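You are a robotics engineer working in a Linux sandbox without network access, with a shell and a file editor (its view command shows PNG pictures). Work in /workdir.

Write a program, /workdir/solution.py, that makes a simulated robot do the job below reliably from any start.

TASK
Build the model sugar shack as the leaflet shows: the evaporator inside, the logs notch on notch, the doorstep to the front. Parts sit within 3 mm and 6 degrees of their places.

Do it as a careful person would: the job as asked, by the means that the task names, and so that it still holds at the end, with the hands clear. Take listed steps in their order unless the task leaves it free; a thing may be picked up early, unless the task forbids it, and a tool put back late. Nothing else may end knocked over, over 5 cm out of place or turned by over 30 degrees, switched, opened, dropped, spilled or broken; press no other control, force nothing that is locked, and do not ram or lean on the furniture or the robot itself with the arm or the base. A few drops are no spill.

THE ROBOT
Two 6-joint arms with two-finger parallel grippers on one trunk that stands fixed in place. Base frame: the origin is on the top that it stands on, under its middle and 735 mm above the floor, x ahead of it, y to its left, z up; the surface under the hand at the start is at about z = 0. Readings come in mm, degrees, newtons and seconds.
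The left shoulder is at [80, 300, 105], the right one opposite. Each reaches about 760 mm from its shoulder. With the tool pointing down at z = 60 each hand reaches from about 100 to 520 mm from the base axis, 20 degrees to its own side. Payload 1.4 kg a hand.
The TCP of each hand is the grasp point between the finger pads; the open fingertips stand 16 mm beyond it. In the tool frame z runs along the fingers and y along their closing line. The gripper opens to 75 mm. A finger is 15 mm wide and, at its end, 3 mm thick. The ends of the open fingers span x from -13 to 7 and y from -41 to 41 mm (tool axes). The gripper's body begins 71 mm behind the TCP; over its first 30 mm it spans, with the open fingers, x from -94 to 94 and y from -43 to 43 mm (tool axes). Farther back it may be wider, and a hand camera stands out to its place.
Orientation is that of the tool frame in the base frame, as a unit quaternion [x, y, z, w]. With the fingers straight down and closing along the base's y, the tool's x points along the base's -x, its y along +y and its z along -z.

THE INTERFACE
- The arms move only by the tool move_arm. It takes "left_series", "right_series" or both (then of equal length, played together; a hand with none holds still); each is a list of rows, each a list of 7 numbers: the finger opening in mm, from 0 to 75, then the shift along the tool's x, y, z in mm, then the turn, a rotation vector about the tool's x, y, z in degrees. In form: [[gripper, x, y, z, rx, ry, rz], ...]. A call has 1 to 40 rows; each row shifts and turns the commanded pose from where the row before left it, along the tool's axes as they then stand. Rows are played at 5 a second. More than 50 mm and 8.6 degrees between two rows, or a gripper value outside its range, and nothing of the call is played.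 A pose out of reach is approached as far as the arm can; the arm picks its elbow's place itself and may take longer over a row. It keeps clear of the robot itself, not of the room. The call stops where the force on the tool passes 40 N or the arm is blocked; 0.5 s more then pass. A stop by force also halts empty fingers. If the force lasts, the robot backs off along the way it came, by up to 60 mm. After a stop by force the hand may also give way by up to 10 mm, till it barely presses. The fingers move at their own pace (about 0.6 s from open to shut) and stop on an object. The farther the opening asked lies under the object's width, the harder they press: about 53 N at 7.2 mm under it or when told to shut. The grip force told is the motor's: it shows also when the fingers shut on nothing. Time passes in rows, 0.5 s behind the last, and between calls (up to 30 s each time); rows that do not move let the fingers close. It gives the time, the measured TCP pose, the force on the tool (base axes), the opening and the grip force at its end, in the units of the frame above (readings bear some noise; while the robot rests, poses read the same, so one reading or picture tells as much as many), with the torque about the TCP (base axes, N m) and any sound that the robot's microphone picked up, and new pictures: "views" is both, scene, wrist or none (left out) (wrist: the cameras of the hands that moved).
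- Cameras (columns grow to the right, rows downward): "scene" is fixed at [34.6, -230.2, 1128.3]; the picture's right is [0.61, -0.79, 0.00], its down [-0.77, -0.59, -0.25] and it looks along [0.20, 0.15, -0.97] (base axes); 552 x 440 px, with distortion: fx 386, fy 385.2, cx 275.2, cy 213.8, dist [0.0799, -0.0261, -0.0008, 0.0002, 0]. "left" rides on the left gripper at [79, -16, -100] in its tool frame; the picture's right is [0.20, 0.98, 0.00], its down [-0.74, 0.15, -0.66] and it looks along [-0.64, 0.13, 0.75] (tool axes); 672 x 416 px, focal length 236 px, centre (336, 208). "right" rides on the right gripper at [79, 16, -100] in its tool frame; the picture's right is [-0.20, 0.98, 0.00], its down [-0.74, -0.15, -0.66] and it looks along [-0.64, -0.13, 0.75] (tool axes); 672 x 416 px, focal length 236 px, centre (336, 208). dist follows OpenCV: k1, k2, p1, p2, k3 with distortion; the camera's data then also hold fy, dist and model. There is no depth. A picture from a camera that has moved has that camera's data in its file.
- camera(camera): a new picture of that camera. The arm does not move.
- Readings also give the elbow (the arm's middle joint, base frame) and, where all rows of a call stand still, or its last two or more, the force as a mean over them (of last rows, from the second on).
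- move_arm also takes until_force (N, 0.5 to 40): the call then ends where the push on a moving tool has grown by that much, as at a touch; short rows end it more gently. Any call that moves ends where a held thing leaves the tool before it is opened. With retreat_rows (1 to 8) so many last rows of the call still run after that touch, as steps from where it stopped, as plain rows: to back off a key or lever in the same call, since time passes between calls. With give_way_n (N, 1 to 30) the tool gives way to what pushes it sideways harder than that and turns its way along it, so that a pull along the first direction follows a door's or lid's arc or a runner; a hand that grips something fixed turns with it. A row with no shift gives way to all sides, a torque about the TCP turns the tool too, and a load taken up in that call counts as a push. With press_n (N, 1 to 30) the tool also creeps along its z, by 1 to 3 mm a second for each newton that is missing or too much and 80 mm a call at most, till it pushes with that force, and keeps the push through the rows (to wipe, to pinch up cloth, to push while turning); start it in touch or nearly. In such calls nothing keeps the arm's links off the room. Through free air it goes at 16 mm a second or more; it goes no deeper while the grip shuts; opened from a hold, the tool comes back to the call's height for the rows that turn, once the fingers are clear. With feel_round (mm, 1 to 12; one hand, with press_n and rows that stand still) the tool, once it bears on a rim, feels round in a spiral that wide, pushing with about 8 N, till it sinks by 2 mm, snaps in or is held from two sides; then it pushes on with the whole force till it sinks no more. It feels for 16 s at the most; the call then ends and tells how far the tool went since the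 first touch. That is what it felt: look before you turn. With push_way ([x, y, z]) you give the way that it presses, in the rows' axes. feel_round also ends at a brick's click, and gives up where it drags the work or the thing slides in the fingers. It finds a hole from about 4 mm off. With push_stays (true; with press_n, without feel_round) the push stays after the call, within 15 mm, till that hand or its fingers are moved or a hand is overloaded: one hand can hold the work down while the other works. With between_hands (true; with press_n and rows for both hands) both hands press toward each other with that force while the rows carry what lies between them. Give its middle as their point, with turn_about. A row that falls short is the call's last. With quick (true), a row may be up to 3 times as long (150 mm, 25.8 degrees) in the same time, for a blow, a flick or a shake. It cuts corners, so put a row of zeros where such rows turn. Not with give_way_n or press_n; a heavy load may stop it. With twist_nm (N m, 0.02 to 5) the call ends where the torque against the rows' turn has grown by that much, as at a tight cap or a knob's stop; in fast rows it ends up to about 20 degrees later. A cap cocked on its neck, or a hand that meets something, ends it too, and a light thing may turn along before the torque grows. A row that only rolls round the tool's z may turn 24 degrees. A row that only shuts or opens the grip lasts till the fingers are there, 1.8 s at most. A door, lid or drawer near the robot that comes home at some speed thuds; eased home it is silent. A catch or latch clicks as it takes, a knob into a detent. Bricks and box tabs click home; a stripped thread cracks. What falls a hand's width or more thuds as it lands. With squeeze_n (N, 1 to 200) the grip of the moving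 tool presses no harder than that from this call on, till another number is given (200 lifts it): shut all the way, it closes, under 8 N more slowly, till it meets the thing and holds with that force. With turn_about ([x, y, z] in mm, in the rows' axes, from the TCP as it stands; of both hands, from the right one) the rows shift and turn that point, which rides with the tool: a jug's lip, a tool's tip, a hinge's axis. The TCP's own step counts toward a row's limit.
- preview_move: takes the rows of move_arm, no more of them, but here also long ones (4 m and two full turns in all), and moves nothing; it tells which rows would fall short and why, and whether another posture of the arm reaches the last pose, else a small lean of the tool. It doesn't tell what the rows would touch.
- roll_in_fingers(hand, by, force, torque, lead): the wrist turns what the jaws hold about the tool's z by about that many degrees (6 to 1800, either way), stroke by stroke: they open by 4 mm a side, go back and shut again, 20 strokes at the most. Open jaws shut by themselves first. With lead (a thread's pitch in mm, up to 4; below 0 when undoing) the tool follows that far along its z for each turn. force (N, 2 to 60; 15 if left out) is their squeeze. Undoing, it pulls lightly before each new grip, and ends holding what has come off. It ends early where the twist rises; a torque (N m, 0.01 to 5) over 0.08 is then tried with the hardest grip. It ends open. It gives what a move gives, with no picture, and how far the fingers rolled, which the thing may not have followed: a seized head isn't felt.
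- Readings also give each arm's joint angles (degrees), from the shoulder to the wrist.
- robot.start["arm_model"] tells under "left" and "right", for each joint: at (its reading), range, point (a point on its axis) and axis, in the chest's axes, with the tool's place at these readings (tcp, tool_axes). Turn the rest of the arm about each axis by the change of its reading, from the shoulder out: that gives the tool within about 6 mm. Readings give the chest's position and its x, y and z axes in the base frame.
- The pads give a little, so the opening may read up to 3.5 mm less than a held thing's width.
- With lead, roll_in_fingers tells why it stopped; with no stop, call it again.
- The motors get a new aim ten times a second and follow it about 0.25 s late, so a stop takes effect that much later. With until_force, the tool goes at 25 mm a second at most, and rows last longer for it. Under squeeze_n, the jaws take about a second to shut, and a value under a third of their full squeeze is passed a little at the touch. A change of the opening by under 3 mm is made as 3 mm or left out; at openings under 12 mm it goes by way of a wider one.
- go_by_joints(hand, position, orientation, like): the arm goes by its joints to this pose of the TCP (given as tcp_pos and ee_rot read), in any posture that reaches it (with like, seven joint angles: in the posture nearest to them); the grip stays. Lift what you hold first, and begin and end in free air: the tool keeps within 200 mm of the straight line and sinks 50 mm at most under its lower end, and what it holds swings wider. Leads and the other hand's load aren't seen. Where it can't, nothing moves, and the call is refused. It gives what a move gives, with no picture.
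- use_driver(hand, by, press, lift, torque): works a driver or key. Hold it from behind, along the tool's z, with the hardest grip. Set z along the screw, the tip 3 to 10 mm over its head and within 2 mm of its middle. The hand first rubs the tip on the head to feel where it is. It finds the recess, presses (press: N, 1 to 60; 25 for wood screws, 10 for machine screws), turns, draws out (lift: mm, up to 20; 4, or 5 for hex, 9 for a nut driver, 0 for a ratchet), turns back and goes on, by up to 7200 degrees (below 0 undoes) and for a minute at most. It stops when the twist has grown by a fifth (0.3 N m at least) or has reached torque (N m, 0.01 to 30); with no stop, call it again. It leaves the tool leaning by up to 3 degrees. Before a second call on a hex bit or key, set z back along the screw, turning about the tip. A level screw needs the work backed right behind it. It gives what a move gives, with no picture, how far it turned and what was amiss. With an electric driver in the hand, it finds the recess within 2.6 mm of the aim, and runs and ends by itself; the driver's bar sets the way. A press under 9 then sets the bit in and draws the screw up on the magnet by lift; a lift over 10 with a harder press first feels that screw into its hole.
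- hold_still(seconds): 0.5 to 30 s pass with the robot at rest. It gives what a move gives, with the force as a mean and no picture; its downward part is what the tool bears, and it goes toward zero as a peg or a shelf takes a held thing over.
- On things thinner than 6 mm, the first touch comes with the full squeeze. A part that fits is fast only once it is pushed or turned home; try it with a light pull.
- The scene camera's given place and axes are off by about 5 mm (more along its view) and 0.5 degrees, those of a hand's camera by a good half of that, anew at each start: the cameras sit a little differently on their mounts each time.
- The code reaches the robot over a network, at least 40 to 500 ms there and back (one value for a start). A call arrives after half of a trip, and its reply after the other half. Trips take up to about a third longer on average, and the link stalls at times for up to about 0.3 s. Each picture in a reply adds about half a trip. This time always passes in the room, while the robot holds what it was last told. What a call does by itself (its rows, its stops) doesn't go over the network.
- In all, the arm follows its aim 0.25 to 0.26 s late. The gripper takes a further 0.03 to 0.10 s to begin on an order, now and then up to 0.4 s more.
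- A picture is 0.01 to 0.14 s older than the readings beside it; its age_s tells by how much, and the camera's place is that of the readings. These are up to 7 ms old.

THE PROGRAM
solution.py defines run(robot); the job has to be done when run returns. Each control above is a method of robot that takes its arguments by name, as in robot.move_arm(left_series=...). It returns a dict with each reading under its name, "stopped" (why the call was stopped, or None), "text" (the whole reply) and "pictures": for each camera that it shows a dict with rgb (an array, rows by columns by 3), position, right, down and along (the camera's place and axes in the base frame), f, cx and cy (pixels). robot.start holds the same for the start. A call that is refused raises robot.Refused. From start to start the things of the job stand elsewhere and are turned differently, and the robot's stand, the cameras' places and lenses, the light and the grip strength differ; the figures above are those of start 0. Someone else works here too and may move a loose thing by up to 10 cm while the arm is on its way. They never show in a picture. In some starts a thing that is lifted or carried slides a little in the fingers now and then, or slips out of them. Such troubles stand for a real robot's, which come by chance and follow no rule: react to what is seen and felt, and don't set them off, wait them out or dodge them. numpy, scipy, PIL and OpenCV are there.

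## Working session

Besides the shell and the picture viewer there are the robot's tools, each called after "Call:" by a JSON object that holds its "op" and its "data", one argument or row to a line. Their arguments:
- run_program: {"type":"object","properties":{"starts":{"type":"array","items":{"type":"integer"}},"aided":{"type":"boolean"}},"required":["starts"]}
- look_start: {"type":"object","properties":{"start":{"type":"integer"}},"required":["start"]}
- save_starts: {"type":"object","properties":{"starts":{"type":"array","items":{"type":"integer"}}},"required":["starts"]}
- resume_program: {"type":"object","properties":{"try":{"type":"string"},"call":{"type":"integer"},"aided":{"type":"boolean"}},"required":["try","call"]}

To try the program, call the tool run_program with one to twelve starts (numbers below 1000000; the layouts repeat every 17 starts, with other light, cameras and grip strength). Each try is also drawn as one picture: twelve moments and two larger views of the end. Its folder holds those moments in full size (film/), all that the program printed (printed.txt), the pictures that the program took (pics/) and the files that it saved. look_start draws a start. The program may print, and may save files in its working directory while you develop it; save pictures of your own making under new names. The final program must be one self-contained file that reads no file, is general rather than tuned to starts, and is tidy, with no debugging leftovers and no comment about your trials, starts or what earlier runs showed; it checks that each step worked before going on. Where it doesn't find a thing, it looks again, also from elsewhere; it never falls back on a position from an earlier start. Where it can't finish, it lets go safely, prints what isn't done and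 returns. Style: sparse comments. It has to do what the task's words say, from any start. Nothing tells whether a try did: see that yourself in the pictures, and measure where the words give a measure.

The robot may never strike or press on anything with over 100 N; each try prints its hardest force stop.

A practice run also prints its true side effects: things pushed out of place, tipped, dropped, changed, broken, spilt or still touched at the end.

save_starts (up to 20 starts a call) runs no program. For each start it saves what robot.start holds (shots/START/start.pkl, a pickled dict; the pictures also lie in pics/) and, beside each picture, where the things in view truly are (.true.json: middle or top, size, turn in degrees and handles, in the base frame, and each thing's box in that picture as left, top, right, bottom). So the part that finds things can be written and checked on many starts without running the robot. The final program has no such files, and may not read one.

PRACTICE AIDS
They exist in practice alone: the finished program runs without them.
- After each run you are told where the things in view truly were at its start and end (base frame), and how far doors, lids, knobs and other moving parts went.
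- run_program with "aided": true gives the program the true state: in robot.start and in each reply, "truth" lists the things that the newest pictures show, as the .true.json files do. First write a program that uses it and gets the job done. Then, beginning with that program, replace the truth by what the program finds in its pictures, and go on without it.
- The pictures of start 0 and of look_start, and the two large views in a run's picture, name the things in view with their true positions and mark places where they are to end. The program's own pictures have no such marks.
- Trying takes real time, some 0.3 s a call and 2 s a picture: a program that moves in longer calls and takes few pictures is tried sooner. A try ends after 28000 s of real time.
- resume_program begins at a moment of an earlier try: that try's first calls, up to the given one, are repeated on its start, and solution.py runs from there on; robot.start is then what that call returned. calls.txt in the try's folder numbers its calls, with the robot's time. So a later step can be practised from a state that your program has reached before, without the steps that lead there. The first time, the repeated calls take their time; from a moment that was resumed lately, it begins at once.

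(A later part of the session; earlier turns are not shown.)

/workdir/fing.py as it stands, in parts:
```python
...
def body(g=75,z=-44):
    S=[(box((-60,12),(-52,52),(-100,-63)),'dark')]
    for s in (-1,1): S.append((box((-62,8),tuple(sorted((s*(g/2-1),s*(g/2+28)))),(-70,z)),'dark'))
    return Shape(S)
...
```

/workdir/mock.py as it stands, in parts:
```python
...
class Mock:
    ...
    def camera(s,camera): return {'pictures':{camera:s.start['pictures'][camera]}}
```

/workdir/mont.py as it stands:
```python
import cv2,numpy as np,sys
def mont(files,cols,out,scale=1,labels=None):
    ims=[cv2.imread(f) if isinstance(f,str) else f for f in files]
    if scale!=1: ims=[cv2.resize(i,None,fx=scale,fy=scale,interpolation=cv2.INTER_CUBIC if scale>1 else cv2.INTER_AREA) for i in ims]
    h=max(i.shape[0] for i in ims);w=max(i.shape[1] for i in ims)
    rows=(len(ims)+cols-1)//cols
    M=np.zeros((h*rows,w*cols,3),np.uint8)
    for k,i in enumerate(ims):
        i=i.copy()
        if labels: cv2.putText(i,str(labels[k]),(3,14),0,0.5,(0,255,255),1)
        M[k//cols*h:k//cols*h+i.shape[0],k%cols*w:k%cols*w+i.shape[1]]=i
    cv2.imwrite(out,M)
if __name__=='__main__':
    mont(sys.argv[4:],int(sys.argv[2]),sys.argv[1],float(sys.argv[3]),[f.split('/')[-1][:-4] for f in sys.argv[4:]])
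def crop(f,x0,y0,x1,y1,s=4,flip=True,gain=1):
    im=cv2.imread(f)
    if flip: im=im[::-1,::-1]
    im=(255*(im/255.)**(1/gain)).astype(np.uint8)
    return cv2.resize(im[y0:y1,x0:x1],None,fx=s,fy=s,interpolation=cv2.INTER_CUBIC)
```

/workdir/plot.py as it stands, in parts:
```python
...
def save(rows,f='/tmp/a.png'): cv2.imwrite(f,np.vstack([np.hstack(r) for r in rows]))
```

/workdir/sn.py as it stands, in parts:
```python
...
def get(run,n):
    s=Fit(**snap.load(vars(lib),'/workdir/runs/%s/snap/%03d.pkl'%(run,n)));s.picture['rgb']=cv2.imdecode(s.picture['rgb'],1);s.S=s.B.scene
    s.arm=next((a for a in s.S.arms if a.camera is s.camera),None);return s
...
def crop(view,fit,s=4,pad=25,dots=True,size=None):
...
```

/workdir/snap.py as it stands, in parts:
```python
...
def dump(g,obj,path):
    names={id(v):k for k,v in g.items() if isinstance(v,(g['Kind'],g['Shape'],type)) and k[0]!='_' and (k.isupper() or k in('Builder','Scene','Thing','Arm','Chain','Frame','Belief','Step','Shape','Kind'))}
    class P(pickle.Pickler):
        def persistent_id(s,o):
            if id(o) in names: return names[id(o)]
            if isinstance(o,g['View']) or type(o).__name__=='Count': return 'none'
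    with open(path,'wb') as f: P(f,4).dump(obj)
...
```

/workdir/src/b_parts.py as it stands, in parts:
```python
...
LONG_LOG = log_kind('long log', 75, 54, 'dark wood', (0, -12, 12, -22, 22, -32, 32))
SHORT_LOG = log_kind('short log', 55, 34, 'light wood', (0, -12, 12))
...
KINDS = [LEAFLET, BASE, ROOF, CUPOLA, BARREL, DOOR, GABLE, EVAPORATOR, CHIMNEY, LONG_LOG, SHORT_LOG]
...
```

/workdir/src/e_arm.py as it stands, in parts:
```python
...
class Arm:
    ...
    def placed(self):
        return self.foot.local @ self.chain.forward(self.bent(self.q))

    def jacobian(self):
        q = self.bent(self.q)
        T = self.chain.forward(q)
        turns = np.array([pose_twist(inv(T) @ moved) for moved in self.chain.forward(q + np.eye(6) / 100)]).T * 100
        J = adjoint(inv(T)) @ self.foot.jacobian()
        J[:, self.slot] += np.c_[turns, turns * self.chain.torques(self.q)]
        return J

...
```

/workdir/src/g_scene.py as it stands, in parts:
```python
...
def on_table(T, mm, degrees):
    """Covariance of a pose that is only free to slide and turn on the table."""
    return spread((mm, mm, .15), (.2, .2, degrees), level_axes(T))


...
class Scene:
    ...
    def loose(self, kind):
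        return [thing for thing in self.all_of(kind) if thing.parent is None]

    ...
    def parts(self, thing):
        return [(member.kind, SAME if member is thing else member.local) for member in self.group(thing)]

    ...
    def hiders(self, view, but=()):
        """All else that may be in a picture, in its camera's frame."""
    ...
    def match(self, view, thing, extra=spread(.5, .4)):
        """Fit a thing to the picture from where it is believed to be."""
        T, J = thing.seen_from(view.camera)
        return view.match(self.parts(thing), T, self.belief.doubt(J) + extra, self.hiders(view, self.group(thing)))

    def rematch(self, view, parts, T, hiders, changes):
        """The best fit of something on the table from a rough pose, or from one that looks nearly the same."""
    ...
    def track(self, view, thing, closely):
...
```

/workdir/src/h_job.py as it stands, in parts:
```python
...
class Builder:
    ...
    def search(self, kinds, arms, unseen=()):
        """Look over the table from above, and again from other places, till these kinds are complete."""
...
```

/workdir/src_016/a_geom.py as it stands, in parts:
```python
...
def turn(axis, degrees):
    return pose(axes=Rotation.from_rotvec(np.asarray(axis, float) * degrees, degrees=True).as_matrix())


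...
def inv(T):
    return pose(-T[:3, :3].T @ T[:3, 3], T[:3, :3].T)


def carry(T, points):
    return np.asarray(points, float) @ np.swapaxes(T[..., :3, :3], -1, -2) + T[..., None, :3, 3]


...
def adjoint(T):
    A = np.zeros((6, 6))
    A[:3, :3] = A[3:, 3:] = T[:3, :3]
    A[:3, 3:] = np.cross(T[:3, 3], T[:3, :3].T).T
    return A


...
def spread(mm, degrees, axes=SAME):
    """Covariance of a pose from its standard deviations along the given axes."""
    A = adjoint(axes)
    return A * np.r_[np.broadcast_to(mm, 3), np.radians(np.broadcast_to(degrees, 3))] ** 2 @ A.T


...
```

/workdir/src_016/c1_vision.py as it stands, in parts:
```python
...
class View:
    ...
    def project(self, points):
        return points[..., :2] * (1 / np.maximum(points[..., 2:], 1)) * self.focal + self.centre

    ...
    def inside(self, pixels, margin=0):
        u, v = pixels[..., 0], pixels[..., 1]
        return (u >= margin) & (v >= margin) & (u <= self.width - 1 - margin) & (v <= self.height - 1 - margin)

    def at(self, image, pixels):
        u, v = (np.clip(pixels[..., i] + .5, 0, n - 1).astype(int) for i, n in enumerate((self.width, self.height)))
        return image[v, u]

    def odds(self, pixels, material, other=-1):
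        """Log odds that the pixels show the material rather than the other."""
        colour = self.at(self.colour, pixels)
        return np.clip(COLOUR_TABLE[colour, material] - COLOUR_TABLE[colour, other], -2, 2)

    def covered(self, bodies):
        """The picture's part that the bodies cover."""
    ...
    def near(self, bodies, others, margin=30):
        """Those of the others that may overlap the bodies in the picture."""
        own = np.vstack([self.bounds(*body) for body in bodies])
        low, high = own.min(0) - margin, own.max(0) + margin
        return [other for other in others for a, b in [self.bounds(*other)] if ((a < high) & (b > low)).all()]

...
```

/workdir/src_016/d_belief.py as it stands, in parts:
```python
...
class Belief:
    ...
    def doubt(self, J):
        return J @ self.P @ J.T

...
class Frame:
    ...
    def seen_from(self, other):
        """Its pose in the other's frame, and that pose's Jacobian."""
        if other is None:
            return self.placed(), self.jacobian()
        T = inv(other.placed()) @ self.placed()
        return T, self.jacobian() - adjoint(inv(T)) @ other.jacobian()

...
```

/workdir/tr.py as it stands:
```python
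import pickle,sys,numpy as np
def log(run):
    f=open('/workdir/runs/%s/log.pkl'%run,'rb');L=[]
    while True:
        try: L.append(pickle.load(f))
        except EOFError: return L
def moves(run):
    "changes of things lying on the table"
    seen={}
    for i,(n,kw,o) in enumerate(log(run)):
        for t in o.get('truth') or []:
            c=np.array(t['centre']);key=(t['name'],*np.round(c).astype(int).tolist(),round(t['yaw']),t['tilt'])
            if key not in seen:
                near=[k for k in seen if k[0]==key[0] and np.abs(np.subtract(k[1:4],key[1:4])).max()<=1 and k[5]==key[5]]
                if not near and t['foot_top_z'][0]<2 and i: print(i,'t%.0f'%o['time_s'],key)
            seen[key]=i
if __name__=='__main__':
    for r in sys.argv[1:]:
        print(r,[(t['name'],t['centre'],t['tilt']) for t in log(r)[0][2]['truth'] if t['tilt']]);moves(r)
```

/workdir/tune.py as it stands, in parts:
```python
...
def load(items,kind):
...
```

```bash
cd /workdir && python3 -c "
from tr import log
L=log('022_start16')
for t in L[260][2]['truth']: print(t)
"; grep -n "look #4[0-5] \|STEP\|TROUBLE" runs/022_start16/trace.txt | head -50 | cut -c1-220
```

```text
{'name': 'model base', 'centre': [240.0, 65.0, 15.0], 'size': [224.0, 148.0, 31.0], 'yaw': -19.0, 'tilt': 0, 'foot_top_z': [0.0, 31.0]}
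{'name': 'short log', 'centre': [193.0, 82.0, 31.0], 'size': [110.0, 18.0, 18.0], 'yaw': -109.0, 'tilt': 0, 'foot_top_z': [22.0, 40.0]}
{'name': 'long log', 'centre': [158.0, 290.0, 9.0], 'size': [150.0, 18.0, 18.0], 'yaw': -77.0, 'tilt': 82, 'foot_top_z': [-1.0, 19.0]}
{'name': 'long log', 'centre': [232.0, 243.0, 9.0], 'size': [150.0, 18.0, 18.0], 'yaw': -67.0, 'tilt': 98, 'foot_top_z': [-1.0, 19.0]}
{'name': 'short log', 'centre': [323.0, 469.0, 9.0], 'size': [110.0, 18.0, 18.0], 'yaw': 7.0, 'tilt': 0, 'foot_top_z': [0.0, 18.0]}
{'name': 'short log', 'centre': [475.0, 475.0, 9.0], 'size': [110.0, 18.0, 18.0], 'yaw': 2.0, 'tilt': 0, 'foot_top_z': [0.0, 18.0]}
{'name': 'long log', 'centre': [363.0, 284.0, 9.0], 'size': [150.0, 18.0, 18.0], 'yaw': -98.0, 'tilt': 0, 'foot_top_z': [0.0, 18.0]}
{'name': 'long log', 'centre': [424.0, 302.0, 9.0], 'size': [150.0, 18.0, 18.0], 'yaw': -89.0, 'tilt': 0, 'foot_top_z': [0.0, 18.0]}
{'name': 'short log', 'centre': [255.0, 533.0, 9.0], 'size': [110.0, 18.0, 18.0], 'yaw': 20.0, 'tilt': 0, 'foot_top_z': [0.0, 18.0]}
{'name': 'short log', 'centre': [555.0, 536.0, 9.0], 'size': [110.0, 18.0, 18.0], 'yaw': -18.0, 'tilt': 0, 'foot_top_z': [0.0, 18.0]}
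{'name': 'long log', 'centre': [255.0, 96.0, 40.0], 'size': [150.0, 18.0, 18.0], 'yaw': -19.0, 'tilt': 0, 'foot_top_z': [31.0, 49.0]}
{'name': 'long log', 'centre': [498.0, 255.0, 9.0], 'size': [150.0, 18.0, 18.0], 'yaw': -91.0, 'tilt': 0, 'foot_top_z': [0.0, 18.0]}
{'name': 'gable', 'centre': [268.0, -291.0, 24.0], 'size': [18.0, 110.0, 49.0], 'yaw': -96.0, 'tilt': 0, 'foot_top_z': [0.0, 49.0]}
{'name': 'gable', 'centre': [335.0, -414.0, 24.0], 'size': [18.0, 110.0, 49.0], 'yaw': 95.0, 'tilt': 0, 'foot_top_z': [0.0, 49.0]}
{'name': 'red roof', 'centre': [457.0, -36.0, 33.0], 'size': [138.0, 128.0, 66.0], 'yaw': -93.0, 'tilt': 0, 'foot_top_z': [0.0, 66.0]}
{'name': 'white cupola', 'centre': [488.0, -223.0, 15.0], 'size': [74.0, 36.0, 30.0], 'yaw': -163.0, 'tilt': 0, 'foot_top_z': [0.0, 30.0]}
51:STEP 0 door t97 call 41
115:STEP 1 evaporator t159 call 87
190:STEP 2 short log t222 call 136
248:STEP 3 short log t278 call 174
302:STEP 4 long log t324 call 210
360:STEP 5 long log t374 call 246
366: TROUBLE the long log is not where it was call 250
375:  look #40 left call 257 shift [-0.36 -0.21  0.87 -0.02 -0.27  0.26] lea1.00 bas0.92 roo0.93 cup1.00 chi0.92 lon0.96 + [] - [] ? ['long log']
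379:  look #41 left call 260 shift [-1.32 -0.38  0.67 -0.01 -0.22 -0.  ] lea0.99 lon1.00 lon0.99 lon0.99 lon0.90 lon0.81 sho0.96 sho0.98 sho0.99 sho0.89 + [] - ['long log'] ? []
381:STEP 5 long log t404 call 260
386:  look #42 left call 264 shift [ 0.94 -0.13 -1.24 -0.05  0.14  0.04] lea0.96 bas0.81 bar0.86 lon0.95 lon0.96 lon0.87 + [] - [] ? []
400:  look #43 left call 274 shift [ 0.47  0.22  1.03  0.07 -0.29 -0.14] lea1.00 bas0.84 bar0.92 lon0.98 lon0.98 lon0.94 + [] - [] ? []
408:  look #44 left call 277 shift [ 0.73 -1.83 -0.54  0.1  -0.2   0.12] lea0.95 bas0.85 cup0.88 gab0.92 chi0.94 lon0.96 lon0.92 lon0.85 sho0.82 sho0.88 + [] - [] ? []
417:  look #45 left call 282 shift [-0.78 -0.63  0.46  0.02  0.08 -0.19] bas0.83 chi0.95 lon0.96 lon0.87 lon0.93 sho0.92 + [] - [] ? []
446:STEP 6 short log t462 call 303
504:STEP 7 short log t510 call 341
564:STEP 8 long log t562 call 381
571: TROUBLE the long log is not where it was call 385
579:STEP 8 long log t579 call 389
635:STEP 9 long log t632 call 425
642: TROUBLE the long log is not where it was call 429
650:STEP 9 long log t648 call 433
706:STEP 10 short log t692 call 467
769:STEP 11 short log t746 call 510
834:STEP 12 long log t804 call 555
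841: TROUBLE the long log is not where it was call 559
849:STEP 12 long log t820 call 563
856: TROUBLE the long log is not where it was call 567
864:STEP 12 long log t840 call 571
871: TROUBLE the long log is not where it was call 575
879:STEP 12 long log t860 call 579
937:STEP 13 long log t916 call 616
944: TROUBLE the long log is not where it was call 620
966:STEP 13 long log t960 call 636
973: TROUBLE the long log is not where it was call 641
985:STEP 13 long log t1018 call 648
992: TROUBLE the long log is not where it was call 652
1000:STEP 13 long log t1066 call 656
1007: TROUBLE the long log is not where it was call 660
1022:STEP 13 long log t1126 call 670
1029: TROUBLE the long log is not where it was call 674
1037:STEP 13 long log t1179 call 678
1044: TROUBLE the long log is not where it was call 682
1056:STEP 13 long log t1235 call 689
1063: TROUBLE the long log is not where it was call 693
1071:STEP 13 long log t1286 call 697
1078: TROUBLE the long log is not where it was call 701
1090:STEP 13 long log t1341 call 708
1096: TROUBLE the long log is not where it was call 712
1104:STEP 13 long log t1389 call 716
```

```bash
cd /workdir && cat lib.py | head -20; cat > t45.py <<'EOF'
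import re,glob,numpy as np,collections
V=lambda s:[np.array(x.split(),float) for x in re.findall(r'\[([-\d. e]+)\]',s)]
R=collections.defaultdict(list)
for d in sorted(glob.glob('runs/022*')):
    step=None;C=[];low=None
    for l in open(d+'/trace.txt'):
        w=l.split()
        if l.startswith('STEP'): step=int(w[1]);name=w[2];C=[]
        if 'LOWER' in l: low=V(l)[0][2]
        if 'look #' in l: n=w[1]
        if 'CHECK' in l: C.append((w[1],w[2],w[3],w[4],V(l)[0].round(0).astype(int).tolist()))
        if l.startswith('  TRUTH base'):
            m=re.search(r' %d:(\S+)'%step,l);t=m and m[1]
            R[name].append((low,float(C[0][1][1:]) if C else 0))
            if C and (C[0][0]=='False' or float(C[0][1][1:])<.8 or low>1.5 or (t and ('t' in t and int(t.split('t')[1]) not in (1,179) or abs(int(t.split('/')[0].split(',')[2]))>1))): print(d[9:],step,name,n,'low %.1f'%low,'true',t,' | '.join('%s %s %s %s'%(c[1],c[2],c[3],str(c[4]).replace(' ','')) for c in C[::2]),C[0][0])
            C=[]
for k,v in R.items(): v=np.array(v);print(k,len(v),'low',np.percentile(v[:,0],[0,10,50,90,100]).round(1),'match',np.percentile(v[:,1],[0,10,50,90]).round(2))
EOF
python3 t45.py | cut -c1-200
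```

```text
import glob
for _f in sorted(glob.glob('/workdir/src/*.py')): exec(compile(open(_f).read(),_f,'exec'))
np.set_printoptions(precision=2,suppress=True,linewidth=200)
start0 11 short #74 low 1.7 true 0,-2,0 m0.92 s0.421 n229 [0,-1,0,0,0,0] | m0.94 s0.412 n190 [0,-1,-1,0,2,0] True
start1 12 long #81 low -1.5 true 1,0,0 m0.74 s0.257 n205 [-1,-1,-1,0,-1,0] | m0.79 s0.265 n228 [-1,-2,3,-7,0,0] True
start1 18 barrel #127 low -2.0 true None m0.73 s0.395 n77 [0,0,0,0,0,0] | m0.77 s0.447 n75 [1,-5,-1,-8,-3,0] False
start1 18 barrel #134 low 0.1 true None m0.77 s0.407 n79 [0,-1,0,0,0,0] | m0.73 s0.441 n77 [-2,0,-1,1,2,0] True
start12 14 gable #86 low 2.2 true 0,1,2/t4 m0.91 s0.468 n192 [-1,1,1,0,3,1] | m0.96 s0.512 n188 [-2,1,1,-2,4,1] True
start13 14 gable #102 low 1.9 true -2,1,-1 m0.93 s0.557 n251 [-1,1,0,0,0,0] | m0.95 s0.543 n261 [-1,0,2,-1,-1,0] True
start15 6 short #51 low -1.6 true 1,0,0 m0.75 s0.357 n233 [1,0,0,0,0,1] | m0.76 s0.364 n233 [1,0,0,0,1,1] True
start15 8 long #61 low 1.7 true 0,0,2/t17 m0.75 s0.260 n225 [-1,1,1,0,0,1] | m0.80 s0.296 n240 [0,1,4,3,-1,1] False
start15 8 long #66 low 1.8 true 1,1,0 m0.85 s0.283 n243 [1,0,0,0,0,0] | m0.84 s0.285 n247 [3,2,5,-5,-3,0] True
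start15 9 long #71 low 0.9 true -1,1,0 m0.79 s0.266 n237 [1,1,0,0,0,0] | m0.78 s0.282 n193 [3,1,3,-2,-2,0] False
start15 9 long #76 low -0.7 true -2,1,0 m0.75 s0.266 n235 [-1,0,0,0,0,0] | m0.84 s0.292 n243 [3,1,5,-2,-3,1] False
start15 9 long #81 low 0.1 true 0,0,0 m0.77 s0.252 n232 [0,0,0,0,0,0] | m0.75 s0.240 n249 [5,2,6,2,0,1] True
start15 10 short #86 low -0.5 true 0,0,0 m0.77 s0.350 n238 [0,1,0,0,0,0] | m0.79 s0.359 n236 [0,1,-1,0,1,0] True
start15 12 long #112 low 1.6 true 0,-5,3/t27 m0.49 s0.113 n210 [0,0,0,0,0,1] | m0.89 s0.302 n234 [-1,-5,2,5,1,0] False
start15 12 long #117 low 1.9 true 0,-1,2/t17 m0.76 s0.349 n162 [0,0,1,0,1,0] | m0.92 s0.372 n231 [0,-1,1,-13,0,0] True
start15 13 long #134 low 1.5 true 0,0,4/t90 m0.72 s0.237 n241 [-1,0,0,0,0,0] | m0.67 s0.240 n248 [1,0,6,-15,-2,1] True
start16 5 long #46 low -0.6 true -1,0,0 m0.77 s0.311 n195 [-1,0,0,0,0,0] | m0.87 s0.340 n203 [-1,-1,1,-8,0,0] True
start16 6 short #51 low -1.0 true 0,1,0 m0.78 s0.378 n238 [0,1,0,0,0,0] | m0.88 s0.403 n242 [-1,2,3,1,3,1] True
start16 12 long #91 low 2.2 true -2,0,4/t90 m0.76 s0.275 n187 [1,0,0,0,0,0] | m0.81 s0.301 n185 [2,0,1,-14,0,0] True
start2 11 short #70 low 1.7 true -1,0,4 m0.96 s0.455 n233 [0,-1,1,-1,0,0] | m0.96 s0.468 n235 [-1,0,3,-1,-1,0] True
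start3 1 evaporator #20 low -0.5 true None m0.81 s0.355 n170 [-1,0,0,0,0,1] | m0.84 s0.399 n151 [-2,1,2,2,8,2] False
start3 1 evaporator #25 low 0.6 true None m0.85 s0.331 n178 [0,1,0,0,0,0] | m0.85 s0.381 n155 [2,3,-4,3,5,0] False
start3 1 evaporator #33 low 0.5 true None m0.81 s0.340 n184 [0,0,-1,0,0,0] | m0.86 s0.396 n154 [3,2,-4,3,5,0] False
start3 1 evaporator #38 low -0.8 true None m0.87 s0.354 n178 [0,0,0,0,0,0] | m0.89 s0.395 n159 [2,2,-3,4,5,0] False
start3 1 evaporator #55 low 2.2 true None m0.75 s0.302 n186 [2,0,0,0,0,1] | m0.86 s0.380 n198 [12,1,1,1,-8,-1] False
start5 9 long #101 low -0.5 true 2,0,0 m0.83 s0.325 n223 [0,0,0,0,0,0] | m0.91 s0.369 n221 [-2,-1,5,-7,2,1] False
start9 3 short #32 low 1.1 true 0,0,0 m0.79 s0.430 n194 [0,-1,0,0,0,0] | m0.80 s0.417 n188 [0,-1,0,0,-1,0] True
start9 6 short #47 low -1.8 true 0,0,0 m0.75 s0.346 n191 [0,0,0,0,0,0] | m0.81 s0.361 n240 [0,0,0,0,-5,0] True
start9 7 short #52 low -0.8 true 0,0,0 m0.76 s0.348 n188 [0,-1,0,0,0,1] | m0.74 s0.355 n185 [0,0,-1,0,2,1] True
start9 12 long #82 low 1.9 true 1,1,2/t2 m0.82 s0.242 n222 [-1,0,0,0,-1,0] | m0.81 s0.252 n235 [4,1,6,-6,-4,0] True
door 12 low [-1.6 -1.  -0.6 -0.2  0.1] match [0.85 0.91 0.98 1.  ]
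evaporator 16 low [-1.9 -1.3 -0.5  0.5  2.2] match [0.75 0.81 0.91 0.96]
short 66 low [-1.9 -1.2 -0.6  0.1  1.7] match [0.75 0.8  0.9  0.96]
long 68 low [-1.6 -1.2 -0.5  1.5  2.2] match [0.49 0.77 0.88 0.94]
gable 15 low [-1.1 -0.9 -0.4  1.4  2.2] match [0.86 0.88 0.91 0.98]
roof 6 low [0.6 0.6 0.9 1.3 1.5] match [0.94 0.95 0.98 0.99]
cupola 6 low [-0.8 -0.7 -0.6  0.3  0.5] match [0.93 0.94 0.96 0.99]
barrel 7 low [-2.  -1.9 -0.8 -0.1  0.1] match [0.   0.44 0.83 0.93]
chimney 5 low [-0.8 -0.7 -0.4 -0.1  0.1] match [0.84 0.86 0.93 0.94]
```

```bash
cd /workdir && nproc && cat > t46.py <<'EOF'
from sn import *
import re,glob,pickle
from tr import log
from multiprocessing import Pool
def job(run):
    L=log(run);out=[]
    for l in open('runs/%s/trace.txt'%run):
        m=re.match(r'  look #(\d+) \w+ call (\d+)',l)
        if not m: continue
        n,call=int(m[1]),int(m[2]);s=get(run,n)
        F=[t for t in s.focus if t.parent is None and t.kind.rolls]
        if not F: continue
        t=F[0];P=t.placed()
        TT=[x for x in L[call][2].get('truth',[]) if x['name']==t.kind.name]
        if not TT: continue
        x=min(TT,key=lambda x:np.linalg.norm(x['centre']-P[:3,3]))
        if np.linalg.norm(x['centre']-P[:3,3])>15: continue
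        view=s.S.view(s.picture,s.camera)
        for k in KINDS:
            for o in s.S.loose(k):
                if o is not t: s.S.track(view,o,False)
        hid=s.S.hiders(view,[t]);cam=view.camera.placed()
        f0=s.S.rematch(view,s.S.parts(t),t.seen_from(view.camera)[0],hid,t.kind.lookalikes)
        if f0 is None: continue
        R=[]
        for roll in range(0,180,30):
            T=f0.frame@turn(X,roll);doubt=s.S.belief.doubt(adjoint(inv(T))@view.camera.jacobian())
            f=view.match(s.S.parts(t),T,doubt+on_table(cam@T,3,3)+spread(0,(12,0,0)),hid)
            if f:
                W=cam@f.frame;R.append((np.degrees(np.arctan2(W[2,1],W[2,2]))%180,f.match,f.score,f.count))
        out.append((run,n,x['tilt'],np.array(R)))
    return out
if __name__=='__main__':
    runs=[d[5:] for d in sorted(glob.glob('runs/022*'))]
    O=sum(Pool(6).map(job,runs),[]);pickle.dump(O,open('roll.pkl','wb'))
    ang=lambda a:min(a%180,180-a%180)
    E=[]
    for run,n,tilt,R in O:
        k=R[:,2].argmax();up=[r for r in R if ang(r[0])<20];far=[r for r in R if ang(r[0])>35]
        if ang(tilt)>3 or ang(R[k,0])>8: print(run[9:],n,'true',tilt,' '.join('%.0f:%.2f/%.3f'%tuple(r[:3]) for r in R))
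        else: E.append((ang(R[k,0]),R[k,1],R[k,2]/max(r[2] for r in far) if far else 9))
    print(len(E),np.percentile(E,[0,5,50,95,100],axis=0))
EOF
time python3 t46.py | cut -c1-170
```

```text
2
0 35 true 0 2:0.97/0.536 32:0.92/0.609 39:0.94/0.610 41:0.93/0.607 154:0.92/0.607 161:0.93/0.614
0 40 true 0 1:0.91/0.396 23:0.90/0.500 28:0.89/0.420 138:0.87/0.481 142:0.90/0.497 145:0.91/0.522
0 55 true 0 3:0.95/0.510 33:0.91/0.511 35:0.91/0.511 92:0.71/0.325 153:0.93/0.516 159:0.94/0.522
0 70 true 0 0:0.98/0.486 2:0.95/0.501 28:0.92/0.478 132:0.88/0.463 147:0.94/0.505 169:0.89/0.461
0 75 true 0 177:0.96/0.499 23:0.95/0.520 25:0.94/0.517 86:0.73/0.383 137:0.93/0.446 148:0.96/0.524
0 80 true 0 177:0.94/0.478 18:0.92/0.502 24:0.89/0.459 128:0.92/0.436 139:0.89/0.425 149:0.90/0.456
1 42 true 0 177:0.92/0.365 36:0.87/0.399 39:0.88/0.451 38:0.89/0.423 151:0.92/0.432 160:0.92/0.445
1 47 true 0 179:0.92/0.391 30:0.84/0.388 35:0.88/0.409 119:0.77/0.356 143:0.82/0.382 148:0.82/0.402
1 52 true 0 177:0.86/0.326 19:0.79/0.356 29:0.86/0.359 133:0.81/0.330 145:0.84/0.365 169:0.86/0.359
1 57 true 0 178:0.96/0.477 23:0.87/0.445 26:0.88/0.441 138:0.85/0.441 141:0.83/0.366 144:0.87/0.492
1 72 true 0 2:0.88/0.340 15:0.80/0.311 36:0.85/0.356 51:0.82/0.339 151:0.79/0.320 164:0.82/0.355
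1 77 true 0 3:0.98/0.468 32:0.90/0.468 41:0.88/0.464 44:0.88/0.466 157:0.90/0.464 162:0.91/0.467
1 82 true 0 3:0.77/0.371 5:0.77/0.370 24:0.91/0.415 125:0.86/0.372 139:0.87/0.421 141:0.90/0.420
1 84 true 0 1:0.86/0.416 179:0.88/0.430 29:0.91/0.484 119:0.82/0.402 137:0.85/0.446 139:0.88/0.446
10 27 true 0 179:0.96/0.522 1:0.98/0.511 27:0.90/0.475 138:0.91/0.509 143:0.93/0.523 168:0.92/0.513
10 32 true 0 1:0.96/0.447 9:0.93/0.384 39:0.90/0.449 47:0.90/0.439 150:0.93/0.440 161:0.95/0.476
10 37 true 0 176:0.95/0.545 33:0.92/0.558 38:0.87/0.549 42:0.93/0.547 151:0.94/0.546 157:0.96/0.550
10 42 true 0 2:0.94/0.490 22:0.91/0.504 27:0.85/0.418 139:0.91/0.481 140:0.91/0.479 146:0.90/0.487
10 62 true 0 179:0.94/0.303 35:0.85/0.441 37:0.88/0.451 40:0.85/0.441 151:0.89/0.338 161:0.85/0.422
10 67 true 0 177:0.89/0.436 23:0.94/0.443 34:0.89/0.430 123:0.89/0.405 137:0.91/0.418 145:0.91/0.443
10 79 true 90 165:0.73/0.367 32:0.69/0.291 89:0.94/0.474 89:0.96/0.475 104:0.92/0.475 149:0.82/0.401
10 81 true 90 180:0.81/0.393 28:0.86/0.451 77:0.96/0.423 90:0.98/0.482 113:0.82/0.305 151:0.85/0.426
10 99 true 90 176:0.81/0.316 28:0.81/0.332 63:0.82/0.328 90:0.93/0.367 115:0.82/0.336 150:0.81/0.328
12 35 true 0 1:0.95/0.545 27:0.95/0.555 29:0.96/0.545 142:0.91/0.545 140:0.94/0.544 147:0.97/0.560
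12 50 true 0 174:0.90/0.452 20:0.94/0.485 25:0.92/0.474 126:0.91/0.441 137:0.92/0.414 143:0.92/0.496
12 55 true 0 175:0.92/0.527 21:0.95/0.574 25:0.91/0.548 86:0.69/0.381 138:0.92/0.524 145:0.94/0.583
12 70 true 0 4:0.90/0.428 30:0.90/0.429 42:0.93/0.451 88:0.80/0.361 153:0.90/0.454 164:0.91/0.461
13 29 true 0 178:0.98/0.494 3:0.97/0.482 26:0.90/0.497 137:0.88/0.475 144:0.90/0.491 167:0.90/0.424
13 39 true 0 179:0.94/0.487 31:0.91/0.504 39:0.89/0.499 42:0.86/0.496 154:0.90/0.497 165:0.88/0.475
13 44 true 0 179:0.92/0.493 11:0.97/0.495 27:0.89/0.481 130:0.89/0.463 142:0.93/0.494 149:0.90/0.498
13 53 true 0 179:0.98/0.480 3:0.93/0.467 24:0.84/0.459 136:0.85/0.452 141:0.86/0.463 171:0.93/0.481
13 63 true 0 179:0.93/0.499 32:0.90/0.509 39:0.92/0.511 91:0.80/0.419 152:0.88/0.497 162:0.91/0.523
13 92 true 0 1:0.90/0.430 36:0.87/0.444 46:0.88/0.444 59:0.82/0.412 142:0.88/0.418 162:0.93/0.461
15 32 true 0 175:0.89/0.424 18:0.88/0.426 29:0.89/0.425 137:0.87/0.398 138:0.87/0.385 168:0.90/0.420
15 37 true 0 175:0.91/0.451 19:0.86/0.435 20:0.91/0.459 137:0.85/0.454 137:0.91/0.465 149:0.88/0.459
15 42 true 0 2:0.86/0.395 25:0.89/0.411 32:0.89/0.411 85:0.81/0.382 135:0.87/0.377 143:0.90/0.428
15 47 true 0 4:0.92/0.373 11:0.89/0.371 46:0.88/0.354 56:0.86/0.354 140:0.91/0.376 153:0.92/0.361
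15 57 true 0 175:0.88/0.381 16:0.90/0.434 25:0.90/0.388 133:0.85/0.372 137:0.84/0.378 145:0.90/0.393
15 67 true 0 2:0.90/0.409 20:0.88/0.421 32:0.87/0.396 121:0.85/0.388 133:0.87/0.416 146:0.86/0.421
15 87 true 0 180:0.86/0.367 25:0.85/0.347 56:0.83/0.328 71:0.74/0.318 133:0.76/0.315 159:0.85/0.371
15 92 true 0 4:0.85/0.369 33:0.91/0.385 43:0.91/0.387 50:0.88/0.364 153:0.85/0.372 160:0.90/0.412
15 101 true 67 5:0.85/0.395 42:0.83/0.366 68:0.94/0.446 69:0.96/0.447 133:0.89/0.417 134:0.84/0.348
15 103 true 85 1:0.80/0.380 35:0.86/0.412 76:0.79/0.407 97:0.98/0.507 97:0.96/0.509 157:0.86/0.416
15 106 true 85 160:0.73/0.324 37:0.77/0.347 58:0.81/0.398 97:0.86/0.402 97:0.85/0.399 156:0.77/0.321
15 108 true 67 3:0.85/0.366 34:0.82/0.360 67:0.93/0.433 69:0.93/0.435 132:0.87/0.419 150:0.86/0.383
15 118 true 85 170:0.76/0.339 39:0.81/0.372 55:0.86/0.408 97:0.89/0.421 98:0.90/0.422 158:0.79/0.353
15 123 true 85 22:0.71/0.310 23:0.70/0.301 83:0.79/0.388 84:0.83/0.395 124:0.76/0.413 126:0.71/0.369
15 128 true 85 8:0.78/0.359 25:0.81/0.341 81:0.85/0.404 85:0.89/0.399 122:0.85/0.431 151:0.80/0.366
15 130 true 85 2:0.81/0.381 23:0.86/0.409 82:0.96/0.493 83:0.94/0.491 114:0.86/0.413 145:0.85/0.408
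16 23 true 0 1:0.92/0.373 9:0.92/0.385 44:0.89/0.356 47:0.89/0.378 151:0.91/0.376 157:0.87/0.384
16 28 true 0 179:0.92/0.397 17:0.89/0.421 23:0.88/0.409 136:0.85/0.357 143:0.87/0.408 172:0.92/0.411
16 42 true 0 2:0.87/0.419 31:0.89/0.422 44:0.88/0.433 48:0.85/0.419 157:0.78/0.425 159:0.87/0.436
16 47 true 0 178:0.92/0.379 25:0.90/0.390 32:0.92/0.385 124:0.85/0.357 140:0.86/0.379 167:0.90/0.338
16 57 true 98 19:0.71/0.306 19:0.73/0.311 80:0.84/0.394 80:0.84/0.395 121:0.84/0.409 139:0.75/0.342
16 59 true 0 177:0.91/0.481 23:0.92/0.486 27:0.92/0.431 130:0.88/0.426 140:0.91/0.477 144:0.90/0.447
16 64 true 98 20:0.58/0.278 19:0.62/0.297 79:0.74/0.396 80:0.75/0.397 121:0.78/0.429 123:0.81/0.472
16 71 true 0 1:0.89/0.347 11:0.88/0.321 50:0.85/0.353 54:0.88/0.352 146:0.89/0.364 150:0.89/0.360
16 76 true 0 1:0.94/0.386 30:0.92/0.391 54:0.88/0.370 87:0.82/0.342 131:0.86/0.358 156:0.91/0.408
16 81 true 98 3:0.76/0.313 20:0.69/0.314 80:0.82/0.396 80:0.84/0.399 121:0.80/0.392 138:0.73/0.342
16 83 true 98 14:0.75/0.328 16:0.77/0.336 79:0.88/0.399 80:0.90/0.397 121:0.82/0.396 124:0.83/0.378
16 85 true 98 18:0.66/0.297 19:0.65/0.303 79:0.75/0.390 80:0.76/0.390 120:0.78/0.390 122:0.85/0.468
16 87 true 98 2:0.82/0.380 19:0.84/0.399 80:0.90/0.435 88:0.86/0.425 116:0.82/0.389 140:0.87/0.397
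16 92 true 82 179:0.73/0.367 25:0.74/0.352 85:0.94/0.462 86:0.94/0.459 123:0.75/0.339 146:0.76/0.337
16 98 true 82 176:0.70/0.310 26:0.72/0.343 85:0.88/0.444 86:0.87/0.448 120:0.74/0.340 147:0.71/0.376
16 101 true 82 178:0.74/0.392 26:0.76/0.351 85:0.91/0.450 86:0.89/0.450 121:0.71/0.334 147:0.74/0.335
16 103 true 82 177:0.69/0.330 26:0.76/0.340 84:0.91/0.446 85:0.91/0.438 120:0.69/0.323 146:0.70/0.316
16 107 true 82 178:0.77/0.395 26:0.74/0.345 85:0.88/0.446 85:0.88/0.432 121:0.68/0.325 147:0.74/0.328
16 109 true 82 176:0.77/0.391 26:0.74/0.347 85:0.93/0.445 86:0.91/0.436 120:0.73/0.346 147:0.75/0.329
16 112 true 82 176:0.71/0.316 24:0.76/0.356 84:0.90/0.455 85:0.91/0.442 125:0.72/0.335 146:0.72/0.391
16 114 true 82 178:0.74/0.381 24:0.75/0.349 85:0.89/0.449 85:0.89/0.448 120:0.67/0.340 147:0.71/0.333
16 117 true 82 17:0.81/0.262 26:0.82/0.273 83:0.93/0.336 83:0.94/0.339 144:0.92/0.312 144:0.91/0.315
16 119 true 82 171:0.91/0.405 37:0.86/0.456 60:0.81/0.416 83:0.95/0.440 84:0.93/0.441 167:0.92/0.410
2 21 true 0 179:0.94/0.408 22:0.91/0.433 29:0.93/0.418 133:0.86/0.419 139:0.87/0.412 174:0.93/0.430
2 31 true 0 156:0.85/0.481 34:0.92/0.532 35:0.91/0.500 91:0.76/0.402 151:0.94/0.459 158:0.87/0.484
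2 36 true 0 176:0.95/0.473 7:0.96/0.460 27:0.88/0.482 139:0.89/0.531 142:0.88/0.489 147:0.90/0.493
2 41 true 0 2:0.96/0.460 7:0.94/0.470 39:0.88/0.457 46:0.89/0.443 153:0.90/0.463 162:0.90/0.480
2 46 true 0 179:0.95/0.422 13:0.93/0.448 33:0.88/0.440 132:0.88/0.438 140:0.92/0.450 172:0.93/0.447
2 56 true 0 2:0.93/0.470 10:0.89/0.547 35:0.86/0.466 49:0.59/0.289 150:0.84/0.354 174:0.95/0.446
2 66 true 0 180:0.96/0.431 18:0.91/0.458 28:0.90/0.458 118:0.88/0.434 137:0.86/0.420 149:0.91/0.455
2 71 true 0 1:0.94/0.465 17:0.92/0.470 23:0.90/0.460 136:0.89/0.467 137:0.92/0.475 145:0.90/0.467
5 62 true 0 179:0.95/0.479 14:0.93/0.483 27:0.92/0.457 134:0.92/0.469 143:0.90/0.474 175:0.95/0.477
5 72 true 0 178:0.95/0.590 33:0.90/0.597 41:0.90/0.539 44:0.87/0.570 158:0.88/0.583 162:0.93/0.609
5 77 true 0 4:0.94/0.476 33:0.95/0.504 35:0.96/0.480 38:0.87/0.469 154:0.90/0.388 157:0.89/0.490
5 87 true 0 5:0.92/0.469 8:0.95/0.474 44:0.89/0.434 47:0.92/0.458 149:0.92/0.459 164:0.92/0.505
5 92 true 0 1:0.94/0.442 4:0.89/0.423 21:0.89/0.465 132:0.85/0.409 135:0.89/0.339 166:0.95/0.433
5 97 true 0 0:0.90/0.463 5:0.84/0.452 21:0.92/0.475 136:0.92/0.467 137:0.92/0.440 147:0.91/0.518
5 112 true 0 180:0.92/0.414 9:0.96/0.437 48:0.89/0.427 51:0.93/0.425 146:0.88/0.421 167:0.91/0.439
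5 122 true 0 179:0.96/0.444 35:0.91/0.457 44:0.87/0.440 52:0.88/0.405 155:0.90/0.430 175:0.92/0.428
7 29 true 0 2:0.98/0.485 7:0.96/0.500 33:0.88/0.467 52:0.84/0.429 151:0.90/0.471 160:0.91/0.518
7 34 true 0 178:0.96/0.468 34:0.94/0.563 39:0.95/0.561 40:0.94/0.558 153:0.97/0.563 1:0.93/0.493
7 39 true 0 4:0.98/0.536 22:0.90/0.534 27:0.92/0.531 139:0.89/0.528 139:0.90/0.527 146:0.92/0.544
7 54 true 0 175:0.94/0.523 20:0.97/0.543 25:0.91/0.532 139:0.91/0.527 139:0.94/0.472 142:0.93/0.520
7 59 true 0 1:0.96/0.539 19:0.94/0.563 24:0.95/0.522 124:0.87/0.475 128:0.91/0.483 150:0.89/0.520
7 80 true 0 179:0.96/0.475 21:0.93/0.501 26:0.91/0.484 126:0.89/0.444 141:0.92/0.492 148:0.93/0.500
9 33 true 0 0:0.83/0.391 19:0.91/0.433 24:0.89/0.425 140:0.87/0.426 140:0.87/0.364 144:0.89/0.444
9 38 true 0 172:0.85/0.417 31:0.87/0.423 44:0.83/0.368 56:0.85/0.406 144:0.89/0.410 161:0.90/0.438
9 43 true 0 1:0.93/0.427 12:0.88/0.441 34:0.85/0.459 41:0.83/0.414 149:0.85/0.441 159:0.87/0.466
9 53 true 0 175:0.90/0.455 17:0.90/0.483 24:0.87/0.460 85:0.66/0.350 139:0.89/0.465 150:0.89/0.472
9 58 true 0 7:0.89/0.446 27:0.89/0.447 41:0.85/0.417 123:0.86/0.423 133:0.88/0.438 143:0.89/0.442
9 78 true 0 2:0.91/0.365 19:0.88/0.386 29:0.86/0.392 87:0.72/0.330 134:0.83/0.386 141:0.86/0.405
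57 [[0.02 0.89 1.  ]
 [0.14 0.9  1.  ]
 [1.85 0.96 1.04]
 [6.08 0.98 1.15]
 [6.96 0.99 1.22]]
real	1m13.674s
user	2m11.320s
sys	0m1.455s
```

```bash
cd /workdir && cat > t47.py <<'EOF'
from sn import *
ims=[]
for run,n in (('022_start0',35),('022_start0',40),('022_start1',82),('022_start10',62),('022_start10',79),('022_start15',101),('022_start16',57),('022_start16',92)):
    s=get(run,n);t=s.focus[0];view=s.S.view(s.picture,s.camera)
    f=s.S.rematch(view,s.S.parts(t),t.seen_from(view.camera)[0],s.S.hiders(view,[t]),t.kind.lookalikes)
    im=crop(view,f,dots=False,size=700,pad=12);ims.append(im[:300])
cv2.imwrite('view/a.png',np.vstack([np.hstack(ims[i:i+2]) for i in range(0,8,2)]))
EOF
python3 t47.py
```

```text
(no output)
```

View /workdir/view/a.png

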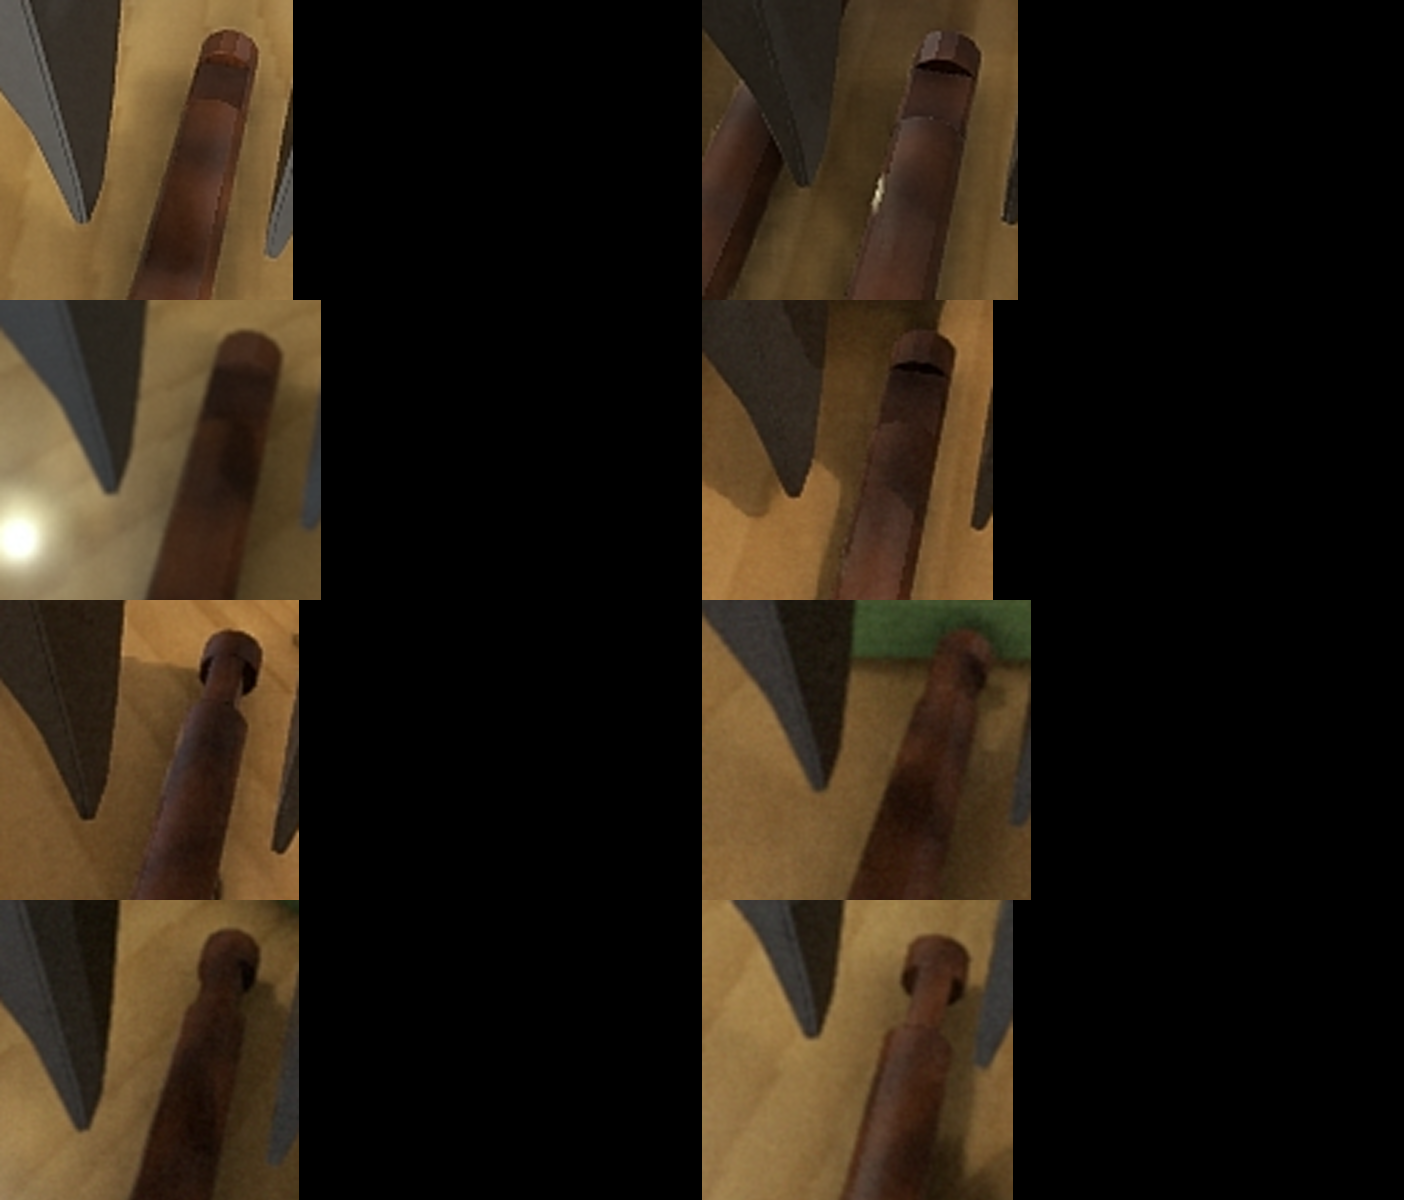

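```bash
cd /workdir && cat > t48.py <<'EOF'
# dataset: all confirmed sights of loose logs with truth
from sn import *
import re,glob,pickle
from tr import log
from multiprocessing import Pool
def job(run):
    L=log(run);out=[];known=[]
    for l in open('runs/%s/trace.txt'%run):
        m=re.match(r'  look #(\d+) \w+ call (\d+)',l)
        if not m: continue
        n,call=int(m[1]),int(m[2]);s=get(run,n)
        rolled=any('log' in x['name'] and 30<x['tilt']<150 for x in L[call][2].get('truth',[]))
        if not (rolled or n<12 or any(t.parent is None and t.kind.rolls for t in s.focus)): continue
        view=s.S.view(s.picture,s.camera)
        for k in KINDS:
            for o in s.S.loose(k): s.S.track(view,o,False)
        for t in s.S.loose(LONG_LOG)+s.S.loose(SHORT_LOG):
            P=t.placed();TT=[x for x in L[call][2].get('truth',[]) if x['name']==t.kind.name]
            if not TT: continue
            x=min(TT,key=lambda x:np.linalg.norm(x['centre']-P[:3,3]))
            if np.linalg.norm(x['centre']-P[:3,3])>15: continue
            f=s.S.match(view,t)
            if f and f.match>.6: out.append(dict(run=run,n=n,kind=t.kind.name,tilt=x['tilt'],centre=x['centre'],T=f.frame,W=view.camera.placed()@f.frame,match=f.match,focus=t in s.focus,hid=view.covered(view.near([(t.kind.shape,f.frame)],s.S.hiders(view,[t])))[::2,::2].copy(),tc=view.table_colour))
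    return out
if __name__=='__main__':
    runs=[d[5:] for d in sorted(glob.glob('runs/022*'))]
    O=sum(Pool(2).map(job,runs,1),[])
    for o in O: o['hid']=np.packbits(o['hid'])
    pickle.dump(O,open('roll.pkl','wb'));print(len(O))
EOF
time python3 t48.py
```

```text
1427
real	2m23.423s
user	4m24.018s
sys	0m1.366s
```

```bash
cd /workdir && cat > t49.py <<'EOF'
from sn import *
import pickle,collections
O=pickle.load(open('roll.pkl','rb'))
ROLLS=np.arange(-90,90,5.)
def measure(view,kind,T,hidden):
    notch=54 if kind is LONG_LOG else 34;material=kind.surface[2][0]
    eye=inv(T)[:3,3];across=np.cross(X,eye);across/=np.linalg.norm(across);out=[]
    for x0 in (-notch,notch):
        slant=abs(eye[0]-x0)/np.hypot(*eye[1:])
        xs=x0+np.array([np.linspace(-3,3,5),-np.sign(x0)*np.linspace(20,28,5)])
        for side in (-1,1):
            s=np.arange(1.25,14,.5)
            P=view.project(carry(T,(xs[...,None,None]*X+side*s[:,None]*across).reshape(-1,3))).reshape(2,5,-1,2)
            if not view.inside(P,2).all() or view.at(hidden,P).any(): continue
            o=view.odds(P,material,0).mean(1)
            a=np.clip((o+1.5)/3,0,1)
            mm=np.linalg.norm(eye-x0*X)/view.focal[0]
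            w=1+.5*a.sum(1)
            out.append((w[1]-w[0],w[1],a[:,:4].mean(),a[:,-4:].mean(),mm,slant,np.degrees(np.arctan2(-eye[1],eye[2]))))
    return np.array(out)
def predicted(psi,slant):
    psi=abs((psi+90)%180-90)
    return 9-np.maximum(9*np.cos(np.radians(np.maximum(psi-30,0))),np.sqrt(np.maximum(81-(8.5/max(slant,.01))**2,0)))
last=None;R=[]
for o in O:
    if (o['run'],o['n'])!=last: s=get(o['run'],o['n']);view=s.S.view(s.picture,s.camera);last=o['run'],o['n']
    kind=LONG_LOG if 'long' in o['kind'] else SHORT_LOG
    hid=np.unpackbits(o['hid']).reshape(208,336).repeat(2,0).repeat(2,1)
    W=o['W'];roll=np.degrees(np.arctan2(W[2,1],W[2,2]))
    for m in measure(view,kind,o['T']@turn(X,-roll),hid): R.append((kind is LONG_LOG,o['tilt'],*m,predicted(m[6]-o['tilt'],m[5]),predicted(m[6]+o['tilt'],m[5])))
R=np.array(R);np.save('roll.npy',R)
EOF
time python3 t49.py; cat > t50.py <<'EOF'
import numpy as np,cv2
np.set_printoptions(precision=2,suppress=True,linewidth=200)
R=np.load('roll.npy');L,tilt,ind,body,core,out,mm,slant,psi,p1,p2=R.T
good=(core>.8)&(out<.2)&(abs(body-9)<2.5)
for l in (0,1):
  for lo,hi in ((0,.7),(.7,1.1),(1.1,1.6),(1.6,3)):
    a=(L==l)&(mm>lo)&(mm<=hi)&(tilt<2);k=a&good
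    print(l,lo,hi,a.sum(),k.sum(),'body',np.percentile(body[k],[5,50,95]),'err flat',np.percentile((ind-p1)[k&(p1<.2)],[1,5,50,95,99]),'indented',(k&(p1>.7)).sum(),np.percentile((ind-p1)[k&(p1>.7)],[5,50,95]) if (k&(p1>.7)).any() else '')
k=good&(tilt>30)&(tilt<150)&(mm<1.1)
print(k.sum(),np.percentile(np.where(abs(ind-p1)<abs(ind-p2),ind-p1,ind-p2)[k],[1,5,50,95,99]))
print(R[k][::8])
EOF
python3 t50.py
```

```text
0 0 0.7 185 167 body [ 9.06  9.51 10.5 ] err flat [-1.47 -0.52  0.11  0.94  1.36] indented 0 
0 0.7 1.1 271 239 body [ 8.89  9.43 10.66] err flat [-0.98 -0.38  0.25  1.3   2.11] indented 9 [-1.42  0.33  0.4 ]
0 1.1 1.6 187 178 body [ 8.79  9.59 10.9 ] err flat [-1.44 -0.85  0.05  0.75  1.03] indented 29 [-1.14  0.29  1.17]
0 1.6 3 857 845 body [ 8.6   9.5  10.69] err flat [-1.13 -0.72  0.29  1.26  1.71] indented 118 [-1.86  0.11  1.17]
1 0 0.7 214 162 body [ 8.96  9.32 10.58] err flat [-2.1  -1.19 -0.04  0.77  1.8 ] indented 0 
1 0.7 1.1 469 324 body [ 8.74  9.24 10.77] err flat [-1.55 -0.47  0.09  0.72  0.95] indented 27 [-1.54  0.09  0.52]
1 1.1 1.6 313 202 body [ 8.52  9.32 11.04] err flat [-1.17 -0.78  0.04  0.76  1.15] indented 62 [-2.24  0.2   0.75]
1 1.6 3 954 738 body [ 8.5   9.47 10.98] err flat [-1.62 -1.    0.05  0.91  1.38] indented 23 [-3.16  0.02  1.08]
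96 [-2.58 -1.3  -0.26  0.51  0.83]
[[ 1.   90.    3.46  9.82  1.    0.    0.59  0.2   7.66  3.5   3.5 ]
 [ 1.   90.    3.11  8.61  1.    0.    0.78  0.53 -5.82  3.73  3.73]
 [ 1.   67.    2.63 11.47  1.    0.09  0.54  0.36  9.24  1.04  2.78]
 [ 1.   67.   -0.02  8.82  1.    0.    0.77  0.66 38.33  0.    2.6 ]
 [ 1.   85.    1.63  9.53  1.    0.    0.78  0.95 26.19  1.11  1.99]
 [ 1.   85.    2.48  9.19  1.    0.    0.61  0.62  8.71  2.78  4.01]
 [ 1.   98.    2.6   9.6   1.    0.    0.57  0.19  7.68  4.46  2.56]
 [ 1.   98.    1.14  9.2   1.    0.    0.88  0.25 32.04  1.72  0.54]
 [ 1.   98.    1.88  9.17  1.    0.    0.79  1.01  7.93  4.49  2.53]
 [ 1.   82.    0.78 10.17  1.    0.06  0.7   0.33 33.    0.49  1.63]
 [ 1.   82.    4.29  9.34  1.    0.    0.67  0.01 -6.64  4.32  2.68]
 [ 1.   82.    4.15  9.38  1.    0.    0.82  0.7  -7.02  4.37  2.63]]
real	0m11.381s
user	0m11.040s
sys	0m0.250s
```

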